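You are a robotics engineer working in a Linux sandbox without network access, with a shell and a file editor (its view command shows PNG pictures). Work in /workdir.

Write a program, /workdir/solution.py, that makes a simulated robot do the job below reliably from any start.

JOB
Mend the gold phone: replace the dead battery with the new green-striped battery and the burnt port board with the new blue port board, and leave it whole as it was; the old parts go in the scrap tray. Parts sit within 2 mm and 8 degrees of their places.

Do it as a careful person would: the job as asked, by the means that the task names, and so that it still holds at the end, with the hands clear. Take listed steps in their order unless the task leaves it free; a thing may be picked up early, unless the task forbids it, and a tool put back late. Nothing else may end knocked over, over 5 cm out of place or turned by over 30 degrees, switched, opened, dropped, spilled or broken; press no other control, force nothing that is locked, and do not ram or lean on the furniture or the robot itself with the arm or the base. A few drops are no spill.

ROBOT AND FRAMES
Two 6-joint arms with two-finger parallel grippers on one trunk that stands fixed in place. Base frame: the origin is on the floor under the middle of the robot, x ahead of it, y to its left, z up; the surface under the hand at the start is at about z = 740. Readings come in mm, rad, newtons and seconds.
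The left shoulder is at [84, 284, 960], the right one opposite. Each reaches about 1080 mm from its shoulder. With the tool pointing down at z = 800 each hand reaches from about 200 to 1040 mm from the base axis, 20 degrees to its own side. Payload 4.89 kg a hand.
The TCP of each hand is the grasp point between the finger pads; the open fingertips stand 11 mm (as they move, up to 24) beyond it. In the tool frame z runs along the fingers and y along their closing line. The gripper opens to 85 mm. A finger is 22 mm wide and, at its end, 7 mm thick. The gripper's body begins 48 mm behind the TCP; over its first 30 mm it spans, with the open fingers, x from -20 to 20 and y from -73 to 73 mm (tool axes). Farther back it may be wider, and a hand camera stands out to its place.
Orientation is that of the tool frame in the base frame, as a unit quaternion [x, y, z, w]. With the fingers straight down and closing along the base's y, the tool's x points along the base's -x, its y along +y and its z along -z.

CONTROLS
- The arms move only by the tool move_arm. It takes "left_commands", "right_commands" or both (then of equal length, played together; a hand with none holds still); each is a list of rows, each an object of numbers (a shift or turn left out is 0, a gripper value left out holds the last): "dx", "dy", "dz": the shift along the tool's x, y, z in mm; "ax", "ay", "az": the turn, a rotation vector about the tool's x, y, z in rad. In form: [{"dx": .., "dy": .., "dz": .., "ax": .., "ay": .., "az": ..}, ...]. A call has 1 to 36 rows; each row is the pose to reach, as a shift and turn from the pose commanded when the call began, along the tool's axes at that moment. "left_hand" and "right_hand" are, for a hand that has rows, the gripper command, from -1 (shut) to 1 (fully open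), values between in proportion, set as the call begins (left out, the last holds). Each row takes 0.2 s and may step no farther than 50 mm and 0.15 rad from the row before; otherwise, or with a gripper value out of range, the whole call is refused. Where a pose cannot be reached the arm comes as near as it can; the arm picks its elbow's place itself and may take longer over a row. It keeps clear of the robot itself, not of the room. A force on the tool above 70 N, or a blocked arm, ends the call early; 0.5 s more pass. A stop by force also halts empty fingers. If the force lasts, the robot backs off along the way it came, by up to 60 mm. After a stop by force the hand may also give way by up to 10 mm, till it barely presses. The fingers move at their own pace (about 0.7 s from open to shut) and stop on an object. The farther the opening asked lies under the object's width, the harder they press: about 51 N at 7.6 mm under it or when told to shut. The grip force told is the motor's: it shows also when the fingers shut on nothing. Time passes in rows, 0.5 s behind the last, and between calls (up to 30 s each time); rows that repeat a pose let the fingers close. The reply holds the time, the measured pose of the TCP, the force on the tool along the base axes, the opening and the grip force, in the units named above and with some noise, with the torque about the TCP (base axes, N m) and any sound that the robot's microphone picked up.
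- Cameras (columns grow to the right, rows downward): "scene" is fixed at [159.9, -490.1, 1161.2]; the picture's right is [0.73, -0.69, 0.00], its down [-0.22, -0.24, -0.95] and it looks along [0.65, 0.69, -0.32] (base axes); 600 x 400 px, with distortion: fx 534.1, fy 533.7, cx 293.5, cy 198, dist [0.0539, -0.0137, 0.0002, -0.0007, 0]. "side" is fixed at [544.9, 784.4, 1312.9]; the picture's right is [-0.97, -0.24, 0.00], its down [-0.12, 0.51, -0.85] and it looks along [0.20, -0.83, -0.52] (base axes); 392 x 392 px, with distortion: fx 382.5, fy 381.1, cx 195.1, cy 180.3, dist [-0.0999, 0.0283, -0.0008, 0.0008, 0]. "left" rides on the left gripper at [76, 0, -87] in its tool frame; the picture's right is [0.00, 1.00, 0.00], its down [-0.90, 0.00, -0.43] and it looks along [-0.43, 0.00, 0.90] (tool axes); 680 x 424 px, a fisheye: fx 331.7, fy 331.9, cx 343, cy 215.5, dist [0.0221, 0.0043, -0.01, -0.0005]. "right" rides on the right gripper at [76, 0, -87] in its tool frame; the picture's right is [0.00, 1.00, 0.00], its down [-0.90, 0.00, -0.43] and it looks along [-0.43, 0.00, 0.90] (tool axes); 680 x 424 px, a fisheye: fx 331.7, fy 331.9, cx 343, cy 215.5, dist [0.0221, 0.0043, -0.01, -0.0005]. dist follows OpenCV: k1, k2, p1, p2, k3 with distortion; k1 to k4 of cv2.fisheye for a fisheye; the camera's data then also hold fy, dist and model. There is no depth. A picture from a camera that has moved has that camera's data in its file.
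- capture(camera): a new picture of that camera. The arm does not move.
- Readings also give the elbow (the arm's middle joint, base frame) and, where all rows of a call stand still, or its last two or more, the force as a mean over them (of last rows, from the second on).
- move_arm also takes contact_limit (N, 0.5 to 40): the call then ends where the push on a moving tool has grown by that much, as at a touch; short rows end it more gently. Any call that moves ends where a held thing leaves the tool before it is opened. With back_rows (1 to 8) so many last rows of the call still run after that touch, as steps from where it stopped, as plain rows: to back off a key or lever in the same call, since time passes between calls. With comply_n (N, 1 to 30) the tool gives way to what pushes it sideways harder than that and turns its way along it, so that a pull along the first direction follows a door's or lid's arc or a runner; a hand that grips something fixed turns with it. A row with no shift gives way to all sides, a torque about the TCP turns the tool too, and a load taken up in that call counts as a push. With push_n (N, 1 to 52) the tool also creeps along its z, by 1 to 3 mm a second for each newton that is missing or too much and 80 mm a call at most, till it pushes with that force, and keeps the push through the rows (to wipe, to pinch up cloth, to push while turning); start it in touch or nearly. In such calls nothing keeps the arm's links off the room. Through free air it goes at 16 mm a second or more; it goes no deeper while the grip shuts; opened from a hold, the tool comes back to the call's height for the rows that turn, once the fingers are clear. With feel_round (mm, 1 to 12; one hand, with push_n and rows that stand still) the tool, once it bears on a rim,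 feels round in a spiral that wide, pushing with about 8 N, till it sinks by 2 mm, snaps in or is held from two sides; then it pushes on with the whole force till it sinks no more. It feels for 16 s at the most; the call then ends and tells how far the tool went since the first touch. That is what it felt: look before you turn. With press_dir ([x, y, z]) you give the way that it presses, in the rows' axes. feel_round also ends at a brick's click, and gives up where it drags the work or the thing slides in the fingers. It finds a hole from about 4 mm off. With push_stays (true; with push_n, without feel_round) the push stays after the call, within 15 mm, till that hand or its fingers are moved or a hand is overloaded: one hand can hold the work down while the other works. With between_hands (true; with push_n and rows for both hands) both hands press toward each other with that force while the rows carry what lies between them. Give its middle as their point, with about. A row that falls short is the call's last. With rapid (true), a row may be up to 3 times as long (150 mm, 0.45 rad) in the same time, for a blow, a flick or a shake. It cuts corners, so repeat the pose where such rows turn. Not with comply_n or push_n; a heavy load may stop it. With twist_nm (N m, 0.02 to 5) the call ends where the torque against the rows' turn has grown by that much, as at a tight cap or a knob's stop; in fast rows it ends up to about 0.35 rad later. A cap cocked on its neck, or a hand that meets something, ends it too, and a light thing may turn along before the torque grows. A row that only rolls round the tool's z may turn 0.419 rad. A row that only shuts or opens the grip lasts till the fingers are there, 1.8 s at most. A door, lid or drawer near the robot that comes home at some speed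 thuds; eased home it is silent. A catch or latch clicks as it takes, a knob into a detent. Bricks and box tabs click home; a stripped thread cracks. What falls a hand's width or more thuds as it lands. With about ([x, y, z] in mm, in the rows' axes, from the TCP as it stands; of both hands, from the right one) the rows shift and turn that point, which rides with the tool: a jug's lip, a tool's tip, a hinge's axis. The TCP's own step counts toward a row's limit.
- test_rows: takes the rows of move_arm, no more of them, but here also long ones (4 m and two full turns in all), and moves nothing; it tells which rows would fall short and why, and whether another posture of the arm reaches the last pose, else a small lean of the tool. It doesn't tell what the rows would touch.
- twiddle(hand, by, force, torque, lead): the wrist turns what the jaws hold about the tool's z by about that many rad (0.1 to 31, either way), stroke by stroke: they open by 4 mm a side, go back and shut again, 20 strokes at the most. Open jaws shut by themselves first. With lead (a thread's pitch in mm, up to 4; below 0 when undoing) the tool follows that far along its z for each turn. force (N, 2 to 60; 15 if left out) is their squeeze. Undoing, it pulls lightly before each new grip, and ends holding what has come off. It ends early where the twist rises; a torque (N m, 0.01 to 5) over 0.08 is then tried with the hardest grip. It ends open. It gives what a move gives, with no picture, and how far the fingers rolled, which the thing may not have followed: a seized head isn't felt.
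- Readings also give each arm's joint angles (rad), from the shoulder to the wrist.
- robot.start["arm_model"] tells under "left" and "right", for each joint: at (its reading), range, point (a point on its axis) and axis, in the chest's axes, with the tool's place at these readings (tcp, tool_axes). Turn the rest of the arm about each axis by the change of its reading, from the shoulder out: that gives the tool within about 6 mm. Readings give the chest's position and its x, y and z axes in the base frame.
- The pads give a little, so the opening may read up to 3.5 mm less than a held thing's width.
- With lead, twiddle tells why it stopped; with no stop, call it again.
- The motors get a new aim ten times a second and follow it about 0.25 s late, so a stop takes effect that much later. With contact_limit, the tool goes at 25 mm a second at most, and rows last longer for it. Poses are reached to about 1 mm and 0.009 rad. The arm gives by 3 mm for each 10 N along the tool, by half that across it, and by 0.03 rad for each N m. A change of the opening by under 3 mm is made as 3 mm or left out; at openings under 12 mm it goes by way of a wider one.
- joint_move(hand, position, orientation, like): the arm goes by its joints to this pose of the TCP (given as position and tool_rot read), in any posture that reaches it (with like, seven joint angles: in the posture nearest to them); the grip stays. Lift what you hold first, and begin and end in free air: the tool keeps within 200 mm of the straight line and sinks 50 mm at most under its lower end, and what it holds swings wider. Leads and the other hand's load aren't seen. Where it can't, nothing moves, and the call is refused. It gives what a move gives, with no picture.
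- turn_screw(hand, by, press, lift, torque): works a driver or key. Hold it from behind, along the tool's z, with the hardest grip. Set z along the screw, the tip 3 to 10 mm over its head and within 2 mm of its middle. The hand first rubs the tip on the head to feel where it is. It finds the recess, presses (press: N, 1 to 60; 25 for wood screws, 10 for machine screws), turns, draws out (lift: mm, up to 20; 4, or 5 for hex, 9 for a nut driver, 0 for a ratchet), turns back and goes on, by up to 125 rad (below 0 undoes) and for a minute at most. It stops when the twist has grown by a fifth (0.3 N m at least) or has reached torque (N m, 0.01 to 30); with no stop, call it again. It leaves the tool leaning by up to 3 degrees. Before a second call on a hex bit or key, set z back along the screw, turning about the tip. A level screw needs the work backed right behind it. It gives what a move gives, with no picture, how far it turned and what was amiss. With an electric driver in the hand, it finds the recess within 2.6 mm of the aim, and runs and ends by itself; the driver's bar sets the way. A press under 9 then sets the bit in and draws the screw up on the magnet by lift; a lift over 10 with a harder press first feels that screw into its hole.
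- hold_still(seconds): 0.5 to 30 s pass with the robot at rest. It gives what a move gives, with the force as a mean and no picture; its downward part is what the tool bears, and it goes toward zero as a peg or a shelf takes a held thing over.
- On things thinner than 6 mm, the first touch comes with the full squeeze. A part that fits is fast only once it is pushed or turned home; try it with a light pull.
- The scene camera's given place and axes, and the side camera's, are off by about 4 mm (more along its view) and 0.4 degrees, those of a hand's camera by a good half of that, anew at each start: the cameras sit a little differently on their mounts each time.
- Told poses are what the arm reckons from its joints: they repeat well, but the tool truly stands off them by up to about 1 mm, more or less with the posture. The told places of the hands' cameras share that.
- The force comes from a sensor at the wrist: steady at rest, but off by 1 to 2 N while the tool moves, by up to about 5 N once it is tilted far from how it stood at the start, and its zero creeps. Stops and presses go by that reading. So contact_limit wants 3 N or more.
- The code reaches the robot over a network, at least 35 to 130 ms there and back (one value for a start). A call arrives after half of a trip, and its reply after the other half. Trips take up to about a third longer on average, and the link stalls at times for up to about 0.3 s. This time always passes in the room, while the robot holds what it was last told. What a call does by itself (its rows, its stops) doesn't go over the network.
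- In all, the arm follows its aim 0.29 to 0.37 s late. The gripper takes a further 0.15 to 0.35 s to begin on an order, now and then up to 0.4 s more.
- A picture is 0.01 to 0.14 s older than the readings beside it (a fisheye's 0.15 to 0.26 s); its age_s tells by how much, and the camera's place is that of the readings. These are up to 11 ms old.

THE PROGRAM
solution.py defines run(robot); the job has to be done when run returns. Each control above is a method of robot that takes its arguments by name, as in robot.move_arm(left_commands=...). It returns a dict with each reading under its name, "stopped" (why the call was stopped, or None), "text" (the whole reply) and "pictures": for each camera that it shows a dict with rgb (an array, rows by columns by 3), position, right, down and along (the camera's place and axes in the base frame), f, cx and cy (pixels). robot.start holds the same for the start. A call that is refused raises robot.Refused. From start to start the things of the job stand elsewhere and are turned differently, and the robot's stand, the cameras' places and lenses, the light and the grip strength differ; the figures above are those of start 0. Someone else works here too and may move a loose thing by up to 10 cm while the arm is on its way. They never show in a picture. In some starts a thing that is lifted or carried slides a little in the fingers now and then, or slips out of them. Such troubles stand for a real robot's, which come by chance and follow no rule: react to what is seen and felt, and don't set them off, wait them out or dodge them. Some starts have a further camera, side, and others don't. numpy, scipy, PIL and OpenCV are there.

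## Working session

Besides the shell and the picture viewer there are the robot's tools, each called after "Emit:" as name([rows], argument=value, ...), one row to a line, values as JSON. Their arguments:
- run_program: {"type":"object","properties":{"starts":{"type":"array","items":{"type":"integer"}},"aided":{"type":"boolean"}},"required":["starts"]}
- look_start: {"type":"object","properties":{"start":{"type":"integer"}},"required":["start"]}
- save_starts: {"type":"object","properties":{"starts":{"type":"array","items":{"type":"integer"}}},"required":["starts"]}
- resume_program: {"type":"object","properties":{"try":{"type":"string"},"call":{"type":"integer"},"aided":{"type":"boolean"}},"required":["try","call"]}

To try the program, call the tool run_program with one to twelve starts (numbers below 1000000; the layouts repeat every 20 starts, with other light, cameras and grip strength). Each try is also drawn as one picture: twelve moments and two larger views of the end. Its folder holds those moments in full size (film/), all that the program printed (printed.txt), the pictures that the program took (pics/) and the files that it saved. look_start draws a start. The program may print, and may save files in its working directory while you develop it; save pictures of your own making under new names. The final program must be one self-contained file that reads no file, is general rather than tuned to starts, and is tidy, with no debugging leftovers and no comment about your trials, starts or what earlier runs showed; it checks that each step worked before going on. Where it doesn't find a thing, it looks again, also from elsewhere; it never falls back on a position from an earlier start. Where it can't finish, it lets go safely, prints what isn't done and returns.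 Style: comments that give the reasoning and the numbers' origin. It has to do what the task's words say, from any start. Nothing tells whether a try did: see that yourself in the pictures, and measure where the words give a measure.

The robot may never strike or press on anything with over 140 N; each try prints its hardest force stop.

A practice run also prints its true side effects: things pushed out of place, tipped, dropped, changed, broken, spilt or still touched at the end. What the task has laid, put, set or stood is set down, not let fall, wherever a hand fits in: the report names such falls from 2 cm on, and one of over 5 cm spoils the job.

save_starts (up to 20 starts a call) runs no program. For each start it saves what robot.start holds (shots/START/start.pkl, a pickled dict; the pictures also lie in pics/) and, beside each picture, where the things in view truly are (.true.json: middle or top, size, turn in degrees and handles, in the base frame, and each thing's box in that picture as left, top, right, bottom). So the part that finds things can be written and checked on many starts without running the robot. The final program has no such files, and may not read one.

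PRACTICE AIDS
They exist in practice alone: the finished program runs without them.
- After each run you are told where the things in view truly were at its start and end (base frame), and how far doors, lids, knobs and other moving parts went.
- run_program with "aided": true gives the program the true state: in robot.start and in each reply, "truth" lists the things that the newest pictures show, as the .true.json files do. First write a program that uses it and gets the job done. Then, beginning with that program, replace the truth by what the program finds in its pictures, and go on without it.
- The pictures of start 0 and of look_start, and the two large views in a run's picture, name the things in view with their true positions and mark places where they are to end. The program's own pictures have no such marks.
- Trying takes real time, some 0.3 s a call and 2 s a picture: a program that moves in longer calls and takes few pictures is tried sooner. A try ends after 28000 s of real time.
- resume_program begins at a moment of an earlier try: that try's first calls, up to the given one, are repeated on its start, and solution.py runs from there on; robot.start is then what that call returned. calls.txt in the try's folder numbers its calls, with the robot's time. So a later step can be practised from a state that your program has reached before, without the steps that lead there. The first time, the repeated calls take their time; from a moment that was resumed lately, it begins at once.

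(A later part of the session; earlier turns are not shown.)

```bash
cd /workdir && cat src/d_job.py
```

```text
# ---------------------------------------------------------------- the job

# Where the camera looks down from when it searches: (x, y, the hand's yaw). Each covers about
# 300 mm around it; the yaws differ so that the fingers hide different things.
LOOKOUTS = ((700, 130, 0), (700, 30, 90), (540, 300, 0), (540, -20, 0), (760, 400, 90))
# Camera heights over the bench. CLOSE is as low as the fingers let it come, with 0.4 mm to a pixel;
# AROUND shows the 10 cm by which a thing may be moved; AFAR a good part of the mat, or the whole tray.
CLOSE, AROUND, AFAR = 165, 230, 340
# The views of the phone that calibrate the camera: (back, aside, the hand's yaw and pitch).
SURVEY = ((0, 0, 90, -20), (0, 0, 0, -20), (10, -80, 0, -20), (10, 80, 0, -20), (60, 0, 0, 0),
          (0, 60, -90, 0), (0, 0, -90, -20))


class Repair:
    """The left arm does the work; only it reaches the phone, the spares and the tray alike."""

    def __init__(self, robot):
        self.robot = robot
        Arm(robot, 'right').move(pose_of(hand_axes(0), (500, -500, 1050)))    # out of the way
        self.arm = Arm(robot, 'left')
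        self.eye = inverse(self.arm.pose) @ told_pose(robot.capture(camera='left')['pictures']['left'])
        self.mount = np.eye(4)
        self.bench = BENCH
        self.phone = None       # the frame of the closed shell
        self.places = {}        # where each thing was last seen, or let go
        self.seats = {}         # each built-in part's pose in the whole phone
        self.untouched = {*BUILT_IN}
        self.laid = {}          # where each part was laid on the mat
        self.spot = None        # bare mat that has room for the part in work
        self.part = None        # what the hand holds
        self.held = None        # its pose in the tool frame
        self.fumbles = 0        # grips tried in vain since the last that took
        self.retrying = False   # whether the step in work has had a mishap

    # ------------------------------------------------------------ moving

    def move(self, *goals, **how):
        """Move; True if a touch ended it. Any other stop is a mishap."""
        stop = self.arm.move(*goals, **how)
        # The pads give by up to 3.5 mm; jaws that have shut farther are empty.
        if self.part and (self.arm.opening < self.part.width - 4 or 'left the tool' in (stop or '')):
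            raise Mishap(f'the {self.part_with().name} slipped out of the fingers')
        if stop and stop != TOUCH:
            raise Mishap(f'the arm was stopped: {stop}')
        return bool(stop)

    def part_with(self):
        """Note that the held part has left the hand; it will lie flat under where it was."""
        part, self.part = self.part, None
        pose = self.arm.pose @ self.held
        self.places[part.whole] = level(*pose[:2, 3], part.lowest(pose) + part.thickness, yaw_of(pose))
        return part

    def within_reach(self, pose):
        excess, outward = self.arm.overreach(pose)
        return shifted(pose, *(-max(excess, 0.0) * outward))

    def cruising(self, pose):
        """The pose at a height from which the hand may go anywhere."""
        if not self.part:
            return at_height(pose, max(pose[2, 3], CRUISE))
        # The phone is the highest thing around; the load's lowest corner passes 5 mm over it.
        return shifted(pose, dz=self.phone[2, 3] + 5 - self.part.lowest(pose @ self.held))

    def travel(self, goal, opening=None):
        """Up, across and down. Loads go no higher than they must, in case they slip."""
        here = self.arm.aim
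        up, over = self.cruising(here), self.cruising(goal)
        # Over the work, the wrist's roll has its stop at a yaw of about 150 degrees: go round the other way.
        yaws = [wrap(yaw_of(pose) + 30) - 30 for pose in (up, over)]
        leans = [level(0, 0, 0, -yaw) @ pose for yaw, pose in zip(yaws, (up, over))]
        # Rows of 38 mm and 7 degrees leave room, within a row's limits, for the lean and the reach.
        rows = np.ceil(max(np.linalg.norm(over[:3, 3] - up[:3, 3]) / 38, abs(yaws[1] - yaws[0]) / 7))
        across = []
        for share in np.arange(1, rows) / max(rows, 1):
            axes = (level(0, 0, 0, np.interp(share, (0, 1), yaws)) @ between(*leans, share))[:3, :3]
            across.append(self.within_reach(pose_of(axes, between(up, over, share)[:3, 3])))
        # A corner is given twice, or the arm would cut it.
        self.move(up, up, *across, over, over, goal, step=48, rest=2, opening=opening)

    def lift(self, by):
        self.move(shifted(self.arm.aim, dz=by), rest=1)

    def lower(self, goal, beyond):
        """Come down till something touches or the hand is `beyond` mm under the goal: its height over it.

        The first stages each take out most of the error that friction leaves in the arm's pose.
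        """
        for above in (7.0, 5.0, 3.5):
            if self.arm.z > goal[2, 3] + above - 1:
                if self.move(shifted(goal, dz=above), step=4, heed=0.7, contact_limit=5):
                    self.lift(2)
                    break
        # 3 N is the lightest touch that the wrist tells; at 2.5 mm a second it overshoots by under 1 mm.
        self.move(shifted(goal, dz=-beyond), step=0.5, heed=0.0, contact_limit=3)
        note('   lower', np.round(self.arm.pose[:3, 3] - goal[:3, 3], 2), np.round(np.degrees(turn_of(self.arm.pose @ inverse(goal))), 2), self.arm.force)  # DEV
        return self.arm.z - goal[2, 3]

    def feel(self, part, pose):
        """Touch the middle of the part with shut fingertips, and stay there: its pose at that height."""
        goal = pose @ pose_of(hand_axes(part.turn), (0, 0, fingertips(0)))
        if apart(self.arm.aim, goal) > 3 or self.arm.opening > 3:
            self.travel(at_height(goal, CRUISE), opening=0)
        return shifted(pose, dz=self.lower(goal, pose[2, 3] - self.bench + 4))

    # ------------------------------------------------------------ looking

    def look(self):
        picture = self.robot.capture(camera='left')['pictures']['left']
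        log_picture(self)  # DEV
        return View(picture, self.eye, self.mount, self.arm.opening)

    def look_down(self, x, y, height, yaw, pitch=-20.0):
        """A picture from over (x, y). The camera looks 25 degrees ahead of the fingers, so they lean back."""
        # At a yaw of 90 that lean brings the wrist toward its shoulder, for things far to the right.
        for axes in (hand_axes(np.clip(wrap(yaw), -125, 100), pitch), hand_axes(90, pitch)):
            goal = pose_of(axes, (min(x, FARTHEST), y, BENCH + height) - axes @ self.eye[:3, 3])
            if self.arm.overreach(goal)[0] < 0:
                break
        self.travel(self.within_reach(goal), opening=WIDE)
        return self.look()

    def look_closely(self, part, guess, all_round):
        """The best match of the part at the guess, or None.

        One view from above does for a part that lies level; its height and tilt take two more.
        """
        yaw = yaw_of(guess) + part.turn
        views = [self.look_down(*guess[:2, 3], AFAR if part is TRAY else CLOSE, yaw)]
        matches = level_matches(views[0], part.sides, [guess], reach=10, turn=20)
        if matches and (all_round or matches[0].share < matches[0].side.least_share):
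            # The camera steps toward the fingers' side, so that they hide no more of the part.
            stand = level(*matches[0].pose[:3, 3], yaw_of(views[0].tool))
            views += [self.look_down(*apply(stand, (45, aside, 0))[:2], CLOSE, yaw) for aside in (-55, 55)]
            # Nothing that it can lie on is higher than the phone.
            grounds = self.bench + np.arange(0, IN_JIG + 5, 5)
            matches = [found for match in matches[:3]
                       for found in tilted_matches(views, match, grounds + match.side.thickness)]
            matches.sort(key=lambda match: -match.score)
            for m in matches[:3]: note('   tilted', round(m.score, 2), round(m.share, 2), part.sides.index(m.side), np.round(m.pose[:3, 3], 1), np.round(np.degrees(turn_of(m.pose)), 1), 'tilt', round(tilt_of(m.pose), 1))  # DEV
            if matches: note('POSE', part.name, '|', part.sides.index(matches[0].side), '|', matches[0].pose.tolist())  # DEV
        return next((match for match in matches if match.share >= match.side.least_share), None)

    def clues(self, part):
        """Where the part may be: where it was last, then where its like shows around there or from afar."""
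        last = self.places.get(part)
        if last is not None:
            yield last
            # It may have been moved by 10 cm, or have fallen on the mat, on a rest or on the jig.
            # The second view, from 80 mm toward the fingers' side, shows what they hid in the first.
            stand = last @ level(0, 0, 0, part.turn)
            for x, y, _ in apply(stand, [(0, 0, 0), (80, 0, 0)]):
                view = self.look_down(x, y, AFAR if part is TRAY else AROUND, yaw_of(stand))
                for side in part.sides:
                    guesses = [at_height(last, self.bench + side.thickness + up) for up in (0, 12, 24)]
                    for match in level_matches(view, [side], guesses, reach=120, turn=180)[:2]:
                        yield match.pose
        for x, y, yaw in LOOKOUTS:
            view = self.look_down(x, y, AFAR, yaw)
            middle = level(x, y, self.bench + part.thickness + 10, 0 if last is None else yaw_of(last))
            for match in level_matches(view, [part], [middle], reach=280, turn=180)[:3]:
                if match.pose[0, 3] < FARTHEST + 130:    # beyond that it is a picture on the leaflet
                    yield match.pose

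    def find(self, part, all_round=False):
        """Which side of the part is up, and its pose."""
        note('find', part.name)  # DEV
        for guess in self.clues(part):
            match = self.look_closely(part, guess, all_round)
            if match:
                self.places[part] = levelled(match.pose)
                if match.side is not part: note('   SIDE', part.sides.index(match.side), np.round(match.pose[:3, 3], 1), round(yaw_of(match.pose)))  # DEV
                return match.side, match.pose
        raise Trouble(f'the {part.name} is nowhere to be seen')

    def survey(self, shell):
        """Find the phone, feel its height, calibrate the hand's camera on it, and find the other things."""
        self.mount = np.eye(4)
        _, seen = self.find(shell)
        rough = self.feel(shell, seen)
        # What the phone's height by sight is off by, the camera's is: that gives the first guess.
        self.mount = shifted(self.mount, dz=seen[2, 3] - rough[2, 3])
        views, poses, tools = [], [], []
        for back, aside, yaw, pitch in SURVEY:
            view = self.look_down(*apply(rough, (-back, aside, 0))[:2], 160, yaw_of(rough) + yaw, pitch)
            matches = level_matches(view, [shell], [rough], reach=12, turn=6)
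            if matches and matches[0].share > 0.35:
                views.append(view)
                poses.append(matches[0].pose)
                tools.append(self.arm.pose)
        if len(views) < len(SURVEY) - 1:
            raise Mishap('the phone could not be measured')
        self.eye, bias = hand_eye(tools, [view.told for view in views])
        self.arm.rebase(bias)
        note('eye', np.round(self.eye[:3, 3], 2), np.round(bias, 2))  # DEV
        self.mount, self.phone, share = calibrate(views, shell.looks, poses, rough[2, 3])
        note('calshare', share)  # DEV
        if share < 0.72:    # a true calibration leaves only the edges that glare or shade have spoilt
            raise Mishap('the views of the phone do not agree')
        self.bench = rough[2, 3] - IN_JIG
        note('STATE', self.mount.tolist(), self.phone.tolist(), self.eye.tolist())  # DEV
        self.seats = {part: self.phone @ part.seat for part in BUILT_IN}
        self.places = dict(self.seats)
        for thing in (NEW_BATTERY, NEW_BOARD, TRAY):
            self.find(thing)

    def free_spot(self, part, to_roll=False):
        """A place for the part on bare mat, between the robot and the jig, with room for the fingers.

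        To be rolled it lies well clear of the jig, with the jaws' line toward the robot; from there
        the wrist can bring it home whichever way round it comes up.
        """
        # The strip looked at begins at the jig's foot and ends 210 mm nearer to the robot.
        area = at_height(self.phone @ level(-200, 150, 0), self.bench)
        cell, half = 3.0, (105, 240)
        view = self.look_down(*apply(area, (20, 0, 0))[:2], 300, yaw_of(area))
        plan = np.nan_to_num(view.plan(area, *half, cell))
        # The mat is told by its hue, which the arm's shadow leaves alone; scratches are filtered out.
        hue = cv2.medianBlur(plan / (plan.sum(axis=2, keepdims=True) + 1), 3)
        bare = np.uint8(np.abs(hue - np.median(hue, axis=(0, 1))).sum(axis=2) < 0.08)
        turn = 90 - part.turn if to_roll else 0
        size = (part.looks.half[::-1] if turn == 90 else part.looks.half) * (1, 2 if to_roll else 1)
        footprint = np.ones(2 * np.int32((size + 15) / cell) + 1, np.uint8)    # 15 mm for an open finger
        room = cell * cv2.distanceTransform(cv2.erode(bare, footprint, borderValue=0), cv2.DIST_L2, 5)
        if not room.any():
            raise Trouble(f'there is no room on the mat for the {part.name}')
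        # More room is better, up to 25 mm; among roomy spots the nearest wins.
        spots = apply(area, grid_of(*half, cell))
        way = np.linalg.norm(spots - apply(self.phone, (-220, 280, 0) if to_roll else (0, 0, 0)), axis=2)
        best = np.argmax(np.where(room > 0, np.minimum(room, 25) - 0.05 * way, -np.inf))
        return level(*spots.reshape(-1, 3)[best], yaw_of(area) + turn)

    # ------------------------------------------------------------ handling

    def at_seat(self, part, pose):
        """Parts sit within 2 mm and 8 degrees of their places; heights are seen to a millimetre or two."""
        seat = self.phone @ part.seat
        return alike(pose, seat, 2.5, 8) and abs(pose[2, 3] - seat[2, 3]) < 2.5

    def measure(self, part):
        """Find the part: how to hold it, and its pose, good enough to grip it."""
        side, pose = self.find(part)
        seat, laid = self.phone @ part.seat, self.laid.pop(part, None)
        built_in = part in self.untouched and apart(pose, seat) < 2.5
        self.untouched.discard(part)
        if built_in:
            # Then it lies where the shell's pose says, and that is known better than one look tells.
            self.seats[part] = self.feel(part, seat)
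            return part, self.seats[part]
        if laid is not None and apart(pose, laid) < 25:    # still on the bare mat that was chosen for it
            return side, at_height(levelled(pose), self.bench + side.thickness)
        side, pose = self.find(part, all_round=True)
        # Three views tell the height of a corner to a millimetre or two: on a small part, 7 degrees of tilt.
        if side.corners(pose).mean() < self.bench + 1.5:
            pose = at_height(levelled(pose), self.bench + side.thickness)
        elif np.ptp(side.corners(pose)) < 2.5 or tilt_of(pose) < 7:
            pose = levelled(pose)
        if side is part and self.at_seat(part, pose):
            return part, pose
        # What is in the fingers' way is found out by touch: each fumble leads on to the next grip.
        # First come those with the jaws' line nearest to level (in steps of 10 degrees).
        holds = sorted(side.holds, key=lambda hold: abs((pose @ hold.grip(0))[2, 1]) // 0.17)
        self.fumbles += 1
        return holds[(self.fumbles - 1) % len(holds)], pose

    def take(self, part, lean=None):
        """Grip the part, note how it sits in the hand and lift it: the pose in which it lay."""
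        part, pose = self.measure(part)
        # The wrist cannot roll to yaws of 130 to 185; with some margin, the hand faces about there.
        past_stop = abs(wrap(yaw_of(pose) + part.turn - 155)) < 40
        grip = part.grip(part.lean if lean is None else lean, about_face=past_stop)
        note('hold', part.pinch, part.turn, 'tilt', round(tilt_of(pose), 1))  # DEV
        note('felt', part.name, np.round(pose[:3, 3], 2), 'over table seat', round(pose[2, 3] - (self.phone @ part.seat)[2, 3], 2), 'over bench', round(pose[2, 3] - self.bench, 2))  # DEV
        self.travel(shifted(pose @ grip, dz=part.depth + 6), opening=part.opening)
        # A last look corrects a loose part's place, unless the hand leans too far over for that.
        if pose is not self.seats.get(part) and lean is None:
            seen, share = fit([self.look()], part.looks, pose)
            log_fit('hover', part, pose, seen, share)  # DEV
            if share < 0.35:    # from here the view is slanting, and partly hidden by the fingers
                raise Mishap(f'the {part.name} is not where it was a moment ago')
            pose = seen
        # The motor's brackets leave little of it free, so there the fingertips bear down on them.
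        cramped = part is MOTOR and self.at_seat(part, pose)
        bite = part.depth - self.lower(pose @ grip, 2.0 if cramped else 0.5)
        # It takes 2.3 mm of its side between the pads to hold a part square; half of that will get it
        # out of an awkward place.
        if bite < (1.2 if self.retrying else 2.3):
            raise Mishap(f'something keeps the fingers from the {part.name}')
        if cramped:
            self.move(shifted(self.arm.aim, dz=-3), heed=0.0)
        self.arm.set_opening(0)
        note('   width', self.arm.opening)  # DEV
        if abs(self.arm.opening - part.width) > 2.5:
            self.arm.set_opening(part.opening)
            raise Mishap(f'the fingers missed the {part.name}')
        view = self.look()
        # The jaws centre and square the part; only its place along the pads is left to be seen.
        squared = view.tool @ inverse(grip)
        squared = squared @ level(*(np.add(part.along[:3], (0, 0, 1)) * (inverse(squared) @ pose)[:3, 3]))
        seen, share = fit([view], part.looks, squared, free=part.along)
        log_fit('gripped', part, squared, seen, share)  # DEV
        self.part, self.held, self.fumbles = part, inverse(view.tool) @ seen, 0
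        note('   held', np.round((self.held @ grip)[:3, 3], 2))  # DEV
        # Clips let go at up to 40 N, by when the arm has given 14 mm and more.
        self.arm.sounds.clear()  # DEV
        slack = self.arm.force[2]
        self.move(shifted(self.arm.aim, dz=10), step=2, heed=0.0)
        for _ in range(3):
            # What bore down on the brackets has to be taken off the pull.
            if self.arm.force[2] < slack - (14 if cramped else 6):
                self.move(shifted(self.arm.aim, dz=5), step=2, heed=0.0)
        note('   pulled', self.arm.sounds, self.arm.force, np.round(self.arm.pose[:3, 3] - view.tool[:3, 3], 1))  # DEV
        return pose

    def release(self):
        self.arm.set_opening(self.part_with().opening)
        self.lift(12)

    def set_down(self, spot, roll=0):
        """Put the held part on the surface at the spot, by touch; `roll` turns it about the jaws' line."""
        rolled = hand_axes(self.part.turn, roll) @ hand_axes(self.part.turn).T
        pose = spot @ pose_of(rolled, (0, 0, self.part.thickness))
        excess, outward = self.arm.overreach(pose @ inverse(self.held))
        if excess > 0:
            # The hand leans out to get there; the part then touches with one edge first.
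            lean = Rotation.from_rotvec(min(excess / 220, 0.6) * np.array([outward[1], -outward[0], 0]))
            pose = pose_of(lean.as_matrix() @ pose[:3, :3], pose[:3, 3])
        goal = shifted(pose, dz=spot[2, 3] - self.part.lowest(pose)) @ inverse(self.held)
        self.travel(self.cruising(goal))
        # Pushed by its edge, a leaning part would be prised out before the touch is felt.
        height = self.lower(goal, 1 if excess > 0 else 6)
        if height > 8 + roll / 10:    # it may come to lie on another part; rolled, it may hang lower
            raise Mishap(f'something is in the way under the {self.part.name}')
        self.release()

    def lay_aside(self, roll=0):
        side = self.part
        # Gripped about face, the part cannot be turned all the way back.
        if abs(yaw_of(self.spot @ inverse(self.held))) > 150:
            self.spot = self.spot @ level(0, 0, 0, 45)
        self.set_down(self.spot, roll)
        self.laid[side.whole] = self.places[side.whole] = shifted(self.spot, dz=side.thickness)

    def turn_up(self, part):
        """If the part has fallen on its back or an edge, roll it over till its face shows."""
        # First it is moved to open mat. Rolled past upright, it then topples the right way.
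        for roll in (0, 110, 110, 110, 110):
            side, _ = self.find(part)
            if side is part:
                return
            if not roll:
                self.spot = self.free_spot(side, to_roll=True)
            # Its knuckles let the hand lean 65 degrees one way, its camera 45 the other.
            self.take(part, lean=-65 if roll else None)
            self.lay_aside(roll)
        raise Mishap(f'the {part.name} will not lie face up')

    def in_tray(self, part):
        """Look whether the part's middle is over the tray's floor, which ends 10 mm within the rim."""
        _, tray = self.find(TRAY)
        try:
            self.find(part)
        except Trouble as trouble:
            # Leaning on the tray's wall it is not recognised; then the place where it left the hand counts.
            print(trouble)
        inside = inverse(tray) @ self.places[part]
        note('   in tray', np.round(inside[:3, 3], 1))  # DEV
        return bool(np.all(np.abs(inside[:2, 3]) < TRAY.looks.half - 10))

    def insert(self, seat):
        """Lower the held part into its seat and let go."""
        part = self.part
        goal = seat @ inverse(self.held)
        self.travel(self.cruising(goal))
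        view = self.look()
        expected = view.tool @ self.held
        seen, share = fit([view], part.looks, expected, free=part.along)
        log_fit('carried', part, expected, seen, share)  # DEV
        if share < 0.2 or apart(seen, expected) > 0.7:    # the seats have about 1 mm of play
            raise Mishap(f'the {part.name} has slid in the fingers')
        self.arm.sounds.clear()
        height = self.lower(goal, 2)
        if height > part.rides + 0.6:
            # The seat's rim catches a part from about 1 mm off: circle on it with a light load (3 N).
            middle = at_height(goal, self.arm.aim[2, 3] - 1.5)
            circle = [shifted(middle, *level(0, 0, 0, angle)[:2, 0] * min(1.3, angle / 270))
                      for angle in range(0, 721, 30)]
            self.move(*circle, middle, heed=0.0)
            self.lift(2)
            height = self.lower(goal, 2)
        if height > part.rides + 3:    # it rests on something else than its seat
            raise Mishap(f'the {part.name} does not drop into its seat')
        self.release()

    def press_home(self, part, seat):
        """See that the part lies in its seat; press harder and harder till its clips snap, if it has any."""
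        side, pose = self.find(part)
        log_fit('placed', part, seat, pose, 1)  # DEV
        if side is not part or not alike(pose, seat, 1.5, 4):    # no more than its seat's play
            raise Mishap(f'the {part.name} lies askew')
        height = self.feel(part, seat)[2, 3] - seat[2, 3]
        note('   proud', part.name, round(height, 2), self.arm.sounds)  # DEV
        if part.rides and height < part.rides + 0.8:    # any higher it is jammed, and is not forced
            touch, slack = self.arm.aim, self.arm.force[2]
            # The arm is a spring of about 2 N a mm, and push fits take up to 45 N.
            for depth in range(6, 34, 3):
                if self.arm.heard('snap') or self.arm.force[2] - slack > 52:
                    break
                self.move(shifted(touch, dz=-depth), step=1.5, heed=0.0)
                note('   press', np.round(self.arm.z - fingertips(0) - seat[2, 3], 2), self.arm.force, self.arm.sounds)  # DEV
            self.move(shifted(touch, dz=5), step=6)
            height = self.feel(part, seat)[2, 3] - seat[2, 3]
            note('   proud', part.name, round(height, 2), self.arm.sounds)  # DEV
        self.lift(12)
        # Home, the part lies as low as it did before the repair; on clips or a rim, 1.2 mm higher or
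        # more. Two touches agree to 0.5 mm. Where there are clips, their snap is a second witness.
        if height > (0.9 if part.rides else 0.7):
            raise Mishap(f'the {part.name} stands {height:.1f} mm proud')
        if part.rides and not self.arm.heard('snap'):
            raise Mishap(f'the {part.name} has not snapped in')

    def let_go(self):
        """Back off, and lay whatever the hand holds on the mat."""
        try:
            self.lift(10)
            if self.part:
                self.lay_aside()
        except Mishap as mishap:
            print(mishap)
            if self.part:
                self.arm.set_opening(self.part_with().opening)

    # ------------------------------------------------------------ the steps

    def persist(self, step, part):
        """Do the step; after a mishap, look where the part is now and begin anew."""
        note('=====', step.__name__, part.name)  # DEV
        for attempt in range(12):    # enough to get through all of a part's grips
            self.retrying = attempt > 0
            try:
                return step(part)
            except Mishap as mishap:
                print(f'{mishap}; trying again')
                self.let_go()
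        raise Trouble(f'the {part.name} keeps giving trouble')

    def take_off(self, part):
        self.spot = self.free_spot(part)
        self.take(part)
        self.lay_aside()

    def throw_out(self, part):
        if part not in self.untouched and self.in_tray(part):
            return
        self.spot = self.free_spot(part)
        _, tray = self.find(TRAY)
        if abs(yaw_of(tray)) > 90:
            tray = tray @ level(0, 0, 0, 180)
        self.take(part)
        # The jaws open along the tray, where the parts lie side by side: the battery just off the
        # middle, the board at the freer end, with the fingers clear of the wall. The floor is 4 mm thick.
        aside = -14
        if part is OLD_BOARD:
            taken = (inverse(tray) @ self.places[OLD_BATTERY])[1, 3]
            aside = np.copysign(min(46, 55 - self.part.opening / 2), -taken)
        spot = at_height(tray, self.bench + 4) @ level(-5, aside, 0, -self.part.turn)
        self.set_down(spot @ level(0, 0, 0, 180 * (abs(yaw_of(spot @ inverse(self.held))) > 90)))
        if not self.in_tray(part):
            raise Mishap(f'the {part.name} is not in the tray')

    def put_in(self, part):
        seat = self.seats[REPLACES.get(part, part)]
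        if self.retrying:
            self.turn_up(part)
            if part not in self.laid:
                # Where the mishap left it, it may lie tilted: it is to be gripped from the flat mat.
                self.take_off(part)
        self.spot = self.free_spot(part)
        pose = self.take(part)
        if self.part is not part or not is_level(pose):
            raise Mishap(f'the {part.name} was not lying flat and face up')
        self.insert(seat)
        self.press_home(part, seat)


def run(robot):
    start_log()  # DEV
    job = Repair(robot)
    # The order is the leaflet's, except that the motor is handled while the battery's bay is
    # empty: a finger needs that room.
    steps = [('find', job.survey, SHELL)]
    steps += [('take off', job.take_off, part) for part in (SHELL, SPEAKER, GUARD, RETAINER, RIBBON)]
    steps += [('scrap', job.throw_out, OLD_BATTERY), ('take off', job.take_off, MOTOR),
              ('scrap', job.throw_out, OLD_BOARD)]
    steps += [('fit', job.put_in, part)
              for part in (NEW_BOARD, MOTOR, NEW_BATTERY, RIBBON, RETAINER, GUARD, SPEAKER, SHELL)]
    steps += [('check on', job.throw_out, part) for part in (OLD_BATTERY, OLD_BOARD)]
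    try:
        while steps:
            _, step, part = steps[0]
            job.persist(step, part)
            del steps[0]
        print('The phone is mended.')
    except (Trouble, robot.Refused) as trouble:
        job.let_go()
        left = ', '.join(f'{verb} the {part.name}' for verb, _, part in steps)
        print(f'Giving up: {trouble}. Not done: {left}.')
    # The open hand ends well clear of the work.
    job.arm.move(at_height(job.arm.aim, max(job.arm.z, BENCH + 250)), opening=WIDE)
```

```bash
cd /workdir && cat src/a_motion.py src/c_parts.py
```

```text
"""Mend the gold phone: swap its dead battery and its burnt port board, and close it up again.

The left arm does the work, guided by its hand camera and by touch:
  1. It finds the phone, feels how high it lies and calibrates the camera on the closed shell.
  2. It lifts out the parts from the top down; the good ones go on bare mat, the old ones in the tray.
  3. It fits the new parts, puts the others back, and presses each till its clips snap.
Each step looks for its part afresh and checks its outcome. After a mishap it begins anew from
wherever the part has come to lie.

Lengths are in mm, angles in degrees and forces in N, unless a comment says otherwise.
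"""
from collections import namedtuple
from itertools import product

import cv2
import numpy as np
from scipy.optimize import least_squares
from scipy.spatial.transform import Rotation


class Mishap(Exception):
    """A step did not work this time."""


class Trouble(Exception):
    """A step did not work, and trying again has not helped."""


# ---------------------------------------------------------------- poses (4 x 4, mm)

def pose_of(rotation, position):
    pose = np.eye(4)
    pose[:3, :3], pose[:3, 3] = rotation, position
    return pose


def level(x, y, z, yaw=0.0):
    """A level frame at (x, y, z), turned by yaw degrees about the vertical."""
    return pose_of(Rotation.from_euler('z', yaw, degrees=True).as_matrix(), (x, y, z))


def hand_axes(yaw, pitch=0.0):
    """Fingers down, closing along y; then leant by pitch toward +x and turned by yaw."""
    return Rotation.from_euler('ZY', (yaw, 180.0 - pitch), degrees=True).as_matrix()


def shifted(pose, dx=0.0, dy=0.0, dz=0.0):
    return level(dx, dy, dz) @ pose


def at_height(pose, z):
    return shifted(pose, dz=z - pose[2, 3])


def inverse(pose):
    return pose_of(pose[:3, :3].T, -pose[:3, :3].T @ pose[:3, 3])


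def apply(pose, points):
    return np.asarray(points, float) @ pose[:3, :3].T + pose[:3, 3]


def yaw_of(pose):
    return float(np.degrees(np.arctan2(-pose[0, 1], pose[1, 1])))


def tilt_of(pose):
    return float(np.degrees(np.arccos(np.clip(pose[2, 2], -1.0, 1.0))))


def levelled(pose):
    return level(*pose[:3, 3], yaw_of(pose))


def is_level(pose):
    return tilt_of(pose) < 0.1


def wrap(degrees):
    return (degrees + 180.0) % 360.0 - 180.0


def apart(a, b):
    """The level distance between two poses."""
    return float(np.hypot(*(a[:2, 3] - b[:2, 3])))


def alike(a, b, distance, degrees):
    return apart(a, b) < distance and abs(wrap(yaw_of(a) - yaw_of(b))) < degrees


def turn_of(pose):
    return Rotation.from_matrix(pose[:3, :3]).as_rotvec()


def between(a, b, share):
    turn = Rotation.from_rotvec(share * turn_of(inverse(a) @ b)).as_matrix()
    return pose_of(a[:3, :3] @ turn, a[:3, 3] + share * (b[:3, 3] - a[:3, 3]))


def fingertips(opening):
    """How far the fingertips stand beyond the TCP: their linkage swings them out as they shut.

    The table is this gripper's, measured by touching a flat surface at each opening.
    """
    return float(np.interp(opening, (0, 10, 20, 35, 48, 58, 70, 85),
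                           (23.4, 23.8, 23.7, 22.7, 21.0, 18.8, 15.9, 10.5)))


# ---------------------------------------------------------------- the arm

WIDE = 85.0                                  # the gripper's full opening
TOUCH = 'changed by as much as was asked'    # how a reply words a stop by contact_limit


class Arm:
    """One arm, driven to absolute poses.

    Rows count from the commanded pose, which is not reported. It is tracked in `aim`, and
    drawn toward the measured pose while the hand hangs free, which also works off friction.
    """

    def __init__(self, robot, side):
        self.robot, self.side = robot, side
        self.sounds = []
        self.bias = np.zeros(3)
        self._read(robot.hold_still(seconds=0.5))
        self.aim = self.pose.copy()
        self.foot = np.array(robot.start['arm_model'][side]['point'][0][:2], float)

    def _read(self, reply):
        rotation = Rotation.from_quat(reply[self.side + '_tool_rot']).as_matrix()
        self.pose = pose_of(rotation, reply[self.side + '_position'] - self.bias)
        self.force = np.array(reply[self.side + '_wrist_force'], float)
        self.opening = reply[self.side + '_gripper_width']
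        self.sounds += [line for line in reply['text'].splitlines() if line.startswith('heard')]

    @property
    def z(self):
        return self.pose[2, 3]

    def rebase(self, bias):
        """From now on take this much more off the position readings."""
        self.bias = self.bias + bias
        self.pose, self.aim = shifted(self.pose, *-bias), shifted(self.aim, *-bias)

    def heard(self, word):
        return any(word in line for line in self.sounds)

    def overreach(self, pose):
        """By how many mm the pose is too far out, and the level direction in which."""
        # By the arm model the wrist is 242 mm behind the TCP and gets 895 mm from the first axis;
        # 20 mm of that are kept in hand.
        way = apply(pose, (0, 0, -242))[:2] - self.foot
        distance = np.linalg.norm(way)
        return distance - 875.0, way / distance

    def move(self, *goals, step=40.0, rest=0, opening=None, heed=0.4, **limits):
        """Go through the goals in straight lines; the reason if the call was stopped, else None.

        `heed` is the share of the remaining error that the next move makes up for; 0 in contact.
        """
        # A call takes 36 rows, each of at most 50 mm and 0.15 rad.
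        path, last = [], self.aim
        for goal in goals:
            way = inverse(last) @ goal
            rows = int(np.ceil(max(np.linalg.norm(way[:3, 3]) / step,
                                   np.linalg.norm(turn_of(way)) / 0.14, 1e-6)))
            path += [between(last, goal, (i + 1) / rows) for i in range(rows)]
            last = goal
        path += [last] * rest
        if opening is not None:
            limits[self.side + '_hand'] = float(np.clip(2 * opening / WIDE - 1.0, -1.0, 1.0))
        for first in range(0, len(path), 36):
            leg = path[first:first + 36]
            rows = [dict(zip(('dx', 'dy', 'dz', 'ax', 'ay', 'az'),
                             map(float, (*way[:3, 3], *turn_of(way)))))
                    for way in (inverse(self.aim) @ pose for pose in leg)]
            reply = self.robot.move_arm(**{self.side + '_commands': rows}, **limits)
            self._read(reply)
            trace(self, reply, leg, limits)  # DEV
            if TOUCH in (reply['stopped'] or ''):
                # The commanded pose stays on its line, as far along as the tool got.
                line = leg[-1][:3, 3] - self.aim[:3, 3]
                share = (self.pose[:3, 3] - self.aim[:3, 3]) @ line / max(line @ line, 1e-9)
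                self.aim = between(self.aim, leg[-1], np.clip(share, 0.0, 1.0))
                return TOUCH
            if reply['stopped'] or 'out of reach' in reply['text']:
                self.aim = self.pose.copy()
                return reply['stopped'] or 'out of reach'
            self.aim = between(leg[-1], self.pose, heed)
        return None

    def set_opening(self, opening):
        return self.move(self.aim, opening=opening, rest=2, heed=0.0)


# ---------------------------------------------------------------- the phone's parts

# Sizes, colours and seats are those of this phone model and its kit, measured in the hand camera's
# pictures and by touch. Where the things stand in the room is found anew each time.

BENCH = 740.0           # told; the touch on the phone corrects it
IN_JIG = 31.3           # height of the closed phone over the bench, the highest thing on the mat
CRUISE = BENCH + 66     # TCP height at which shut fingertips (24 mm) clear the phone by 10 mm
FARTHEST = 800.0        # the leaflet stands behind the work, so looks are taken from no farther out

GOLD, BLACK, DARK, GREY = (195, 155, 85), (35, 35, 38), (62, 62, 62), (120, 120, 115)
WHITE, STEEL, ORANGE = (215, 218, 212), (165, 165, 155), (210, 145, 65)
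GREEN, BLUE, BROWN, RED = (75, 155, 88), (55, 125, 160), (85, 72, 52), (150, 40, 38)


class Part:
    """A part of this phone model. Its frame is the middle of its top, x toward the camera end.

    seat: its frame in that of the shell. thickness: how high it lies on a flat surface.
    pinch: (x, y, depth under its top) of the fingertips. width, gap: between the jaws, and
    how much wider they may stand in the phone. turn, lean: the hand's yaw and pitch against it.
    rides: how far over its seat it lies on its clips before it is pressed; 0 if it has none.
    """

    def __init__(self, name, looks, seat=(0, 0, 0), thickness=0.0, pinch=(0, 0, 0), width=0.0, gap=0.0,
                 turn=0.0, lean=0.0, rides=0.0):
        self.name, self.looks, self.seat, self.thickness = name, looks, level(*seat), thickness
        self.pinch, self.depth, self.width, self.opening = pinch, pinch[2], width, width + gap
        self.turn, self.lean, self.rides = turn, lean, rides
        self.along = np.eye(6)[1 if turn else 0]    # the way that the pads run, as a fit's freedom
        self.least_share = 0.55                     # of its edges have to show for it to count as found
        # Other sides up and other grips are Parts too, with this one as their whole.
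        self.whole, self.sides, self.holds = self, [self], [self]

    def may_lie(self, height, solids, prints=()):
        """Add a way in which it may lie after a fall: how high it is then, and how it looks from above."""
        looks = Looks(solids, prints)
        # It is pinched by its ends, near the long side that comes up when it is rolled over.
        turn, width = -90 * (looks.half[0] > looks.half[1]), 2 * looks.half.max()
        pinch = level(0, 0, 0, turn)[:2, 0] * max(looks.half.min() - 3, 0)
        side = Part(self.name, looks, thickness=height, pinch=(*pinch, min(height - 0.3, 6)), width=width,
                    gap=min(WIDE - width, 10), turn=turn)
        side.whole, side.least_share = self, 0.72    # plainer than a face, it is more easily mistaken
        self.sides.append(side)
        if height == self.thickness:    # on its back, the face's other grips serve in mirror image
            side.may_be_held(*((-hold.pinch[0], hold.pinch[1], hold.width, hold.turn) for hold in self.holds))

    def may_be_held(self, *holds):
        """Add other grips, each (x, y, width, turn), for when it has fallen somewhere awkward."""
        for x, y, width, turn in holds:
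            hold = Part(self.name, self.looks, thickness=self.thickness, pinch=(x, y, self.depth),
                        width=width, gap=min(WIDE - width, 5), turn=turn)
            hold.whole = self.whole
            self.holds.append(hold)

    def grip(self, lean, about_face=False):
        """The tool's pose in its frame. A leaning hand pinches with the lower corners of its 22 mm pads."""
        axes = hand_axes(self.turn + 180 * about_face, lean)
        corner = (11 * np.sign(lean), 0, fingertips(self.width))
        return pose_of(axes, np.multiply(self.pinch, (1, 1, -1)) - axes @ corner)

    def corners(self, pose):
        """The heights of the corners of its underside in this pose."""
        x, y = self.looks.half
        return apply(pose, [(i * x, j * y, -self.thickness) for i in (-1, 1) for j in (-1, 1)])[:, 2]

    def lowest(self, pose):
        return self.corners(pose).min()


def battery(name, body, stripe, prints, stains):
    text = [(18, 22, -20, 3, GREY), (10, 14, -20, 3, GREY), (-14.5, -9, -19, 1, GREY)]
    looks = Looks([(-30, 30, -24, 24, body)], [(-29.7, -20, -23.7, 23.7, stripe), *prints],
                  [(30, 33, -15, -7, ORANGE), *text, *stains])
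    return Part(name, looks, seat=(-6, 0, -3.8), thickness=4.7, pinch=(2, 0, 3.7), width=48, gap=6)


def board(name, plate, socket, stains):
    # Low brackets on the plate hold the motor and the ribbon's plug.
    brackets = [(x, x + 4, y, y + 0.8) for x in (-8.2, 4.2) for y in (-19, -7.4)]
    brackets += [(x, x + 0.8, y, y + 4.1) for x in (-8.3, 7.5) for y in (-19, -10.7)]
    brackets += [(1.1, 9.5, y, y + 0.8) for y in (3.7, 19.4)]
    brackets += [(x, x + 0.8, y, y + 3.7) for x in (1.1, 8.7) for y in (3.7, 16.5)]
    solids = [(-9.5, 9.5, -23, 23, plate, -3.7, 2.5), *((*each, BLACK, -2.5) for each in brackets), *socket]
    # The plate is too thin to pinch, so the board is taken by its socket.
    return Part(name, Looks(solids, [], stains), seat=(-48.8, 0, -3.4), thickness=4.9,
                pinch=(-5.2, -5, 3.7), width=8.8, gap=5.2, turn=-90, lean=-10)


# Each pinch is where the phone leaves room for two 22 x 7 mm fingertips beside the part.
SHELL = Part(
    'gold back shell', Looks([(-63, 63, -29, 29, GOLD, 0, 7)], [(44.5, 59, 9, 24, BLACK, 0, 2)]),
    seat=(0, 0, 0), thickness=8.15, pinch=(0, 0, 6.5), width=58, gap=10, rides=1.3)
SPEAKER = Part(
    'loudspeaker',
    Looks([(-8.5, 8.5, -23, 23, DARK, 0, 2.5)],
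          [(-5, 5, 3.3, 19.3, STEEL, 0, 3.5), (-3.6, 3.6, 4.7, 17.9, DARK, 0, 2.2)],
          [(-1, 1.6, -19, -1, GREY)]),
    seat=(-49, 0, -1.15), thickness=5.3, pinch=(0, 0, 4.3), width=46, gap=8, rides=1.3)
GUARD = Part(
    'board guard',
    Looks([(-13.3, 0.3, -24, 24, DARK), (-13.3, 13.3, -24, 10.5, DARK)],
          [(0.7, 9.7, -20.3, -10.8, WHITE), (9, 10.2, -5.8, 7.2, GOLD), (1.5, 10.2, -5.8, -4.6, GOLD),
           (1.5, 2.7, -5.8, 5.4, GOLD), (-3.2, 2.7, 4.2, 5.4, GOLD)],
          [(2.2, 8.2, -18.8, -12.3, GREY)]),
    seat=(45, 0, -1.15), thickness=5.3, pinch=(3.5, 0, 4.3), width=48, gap=8, rides=1.3)
RETAINER = Part(
    'steel retainer',
    Looks([(-4, 4, -22.5, 22.5, STEEL)],
          [(-3, -1, 19.5, 21.5, DARK, 0, 1), (-3, -1, -21.5, -19.5, DARK, 0, 1)]),
    seat=(31.2, 1.4, -2.3), thickness=4.4, pinch=(7.5, 0, 3.3), width=45, gap=8, rides=1.3)
RIBBON = Part(
    'ribbon bridge',
    Looks([(33.5, 40.5, -7, 7, DARK, -0.5), (-40.5, -33.5, -7, 7, DARK, -0.5),
           (-36.3, 36.3, -6.1, 6.1, ORANGE)],
          [], [(23.5, 26.5, -3, 3, WHITE), (26.5, 29.5, -1.6, 1.6, WHITE)]),
    seat=(-6.3, 12, -3.0), thickness=3.7, pinch=(0, -2.5, 3.7), width=81, gap=4, turn=-90, lean=-15, rides=1.3)
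MOTOR = Part(
    'buzzer motor', Looks([(-7, 7, -5, 5, WHITE)], [(-2.9, 2.9, -2.9, 2.9, DARK)]),
    seat=(-48.8, -12.8, -3.2), thickness=3.8, pinch=(0, -3.5, 3.1), width=14, gap=5, turn=-90)
OLD_BATTERY = battery('dead battery', DARK, GREY, [(-16.6, -8, -20.7, 2.7, WHITE)], [(-2, 6, -12, -4, RED)])
NEW_BATTERY = battery('green-striped battery', WHITE, GREEN, [], [])
OLD_BOARD = board('burnt port board', BROWN, [],
                  [(-9.5, 4, -11, 11, BLACK, -3.7, 5), (-9.5, -1, -4.4, 4.4, BROWN)])
NEW_BOARD = board('blue port board', BLUE, [(-9.5, -0.9, -4.3, 4.3, WHITE)], [])
TRAY = Part('scrap tray', Looks([(-54.5, 54.5, -74.5, 74.5, RED, 0, 12)]), thickness=25.0)

# Across the part, or with only a corner of the pads on it, so that the fingers stay clear of one side.
SHELL.may_be_held((-35, 0, 58, 0), (35, 0, 58, 0), (-55, 0, 58, 0), (55, 0, 58, 0))
SPEAKER.may_be_held((0, 0, 17, -90), (0, 22, 17, -90), (0, -22, 17, -90), (-10, 0, 46, 0), (10, 0, 46, 0))
GUARD.may_be_held((0, -7, 26.6, -90), (-6.5, 24, 13.6, -90), (0, -24, 26.6, -90), (-14, 0, 48, 0))
RETAINER.may_be_held((0, 0, 8, -90), (0, 22, 8, -90), (0, -22, 8, -90), (-7.5, 0, 45, 0))
MOTOR.may_be_held((0, 0, 10, 0), (0, 3.5, 14, -90), (-10, 0, 10, 0), (10, 0, 10, 0),
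                  (0, 9, 14, -90), (0, -9, 14, -90))
for kind in (OLD_BATTERY, NEW_BATTERY):
    kind.may_be_held((0, 6, 60, -90), (-22, 0, 48, 0), (22, 0, 48, 0), (0, 24, 60, -90), (0, -27, 60, -90))
for kind in (OLD_BOARD, NEW_BOARD):
    kind.may_be_held((-5.2, 8, 8.8, -90), (-13, 0, 8.6, 0), (-5.2, -10, 8.8, -90))
# Only by its plugs: the film between them might buckle.
RIBBON.may_be_held((-44.5, 0, 14, 0), (44.5, 0, 14, 0), (0, 10, 81, -90), (0, -10, 81, -90))

# On their backs.
SPEAKER.may_lie(5.3, [(-8.5, 8.5, -23, 23, DARK, 0, 2.5)])
GUARD.may_lie(5.3, [(-0.3, 13.3, -24, 24, DARK), (-13.3, 13.3, -24, 10.5, DARK)])
RETAINER.may_lie(4.4, [(-4, 4, -20, 20, STEEL, -3.6),
                       (-4, 4, 19.5, 22.5, STEEL), (-4, 4, -22.5, -19.5, STEEL)],
                 [(-0.8, 3.7, -16.5, -8.5, DARK, -1.5)])
RIBBON.may_lie(3.7, [(-34, 34, -6.1, 6.1, ORANGE, -3.2),
                     (33.5, 40.5, -7, 7, DARK), (-40.5, -33.5, -7, 7, DARK)])
MOTOR.may_lie(3.8, [(-7, 7, -5, 5, WHITE)])
OLD_BOARD.may_lie(2.7, [(-9.5, 9.5, -23, 23, BROWN, 0, 2.5)])
NEW_BOARD.may_lie(4.0, [(-9.5, 9.5, -23, 23, BLUE, 0, 2.5)])
# On an edge, the face toward the side that rolling brings up.
RETAINER.may_lie(8, [(1.4, 2.2, -22.5, 22.5, STEEL),
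                     (-2.2, 2.2, 19.5, 22.5, STEEL), (-2.2, 2.2, -22.5, -19.5, STEEL)])
RIBBON.may_lie(14, [(-35, 35, -2.4, -1, ORANGE, -1),
                    (33.5, 40.5, -1.8, 1.9, DARK), (-40.5, -33.5, -1.8, 1.9, DARK)])
MOTOR.may_lie(10, [(-7, 7, -1.9, 1.9, STEEL)])

BUILT_IN = (SHELL, SPEAKER, GUARD, RETAINER, RIBBON, OLD_BATTERY, MOTOR, OLD_BOARD)
REPLACES = {NEW_BATTERY: OLD_BATTERY, NEW_BOARD: OLD_BOARD}
```

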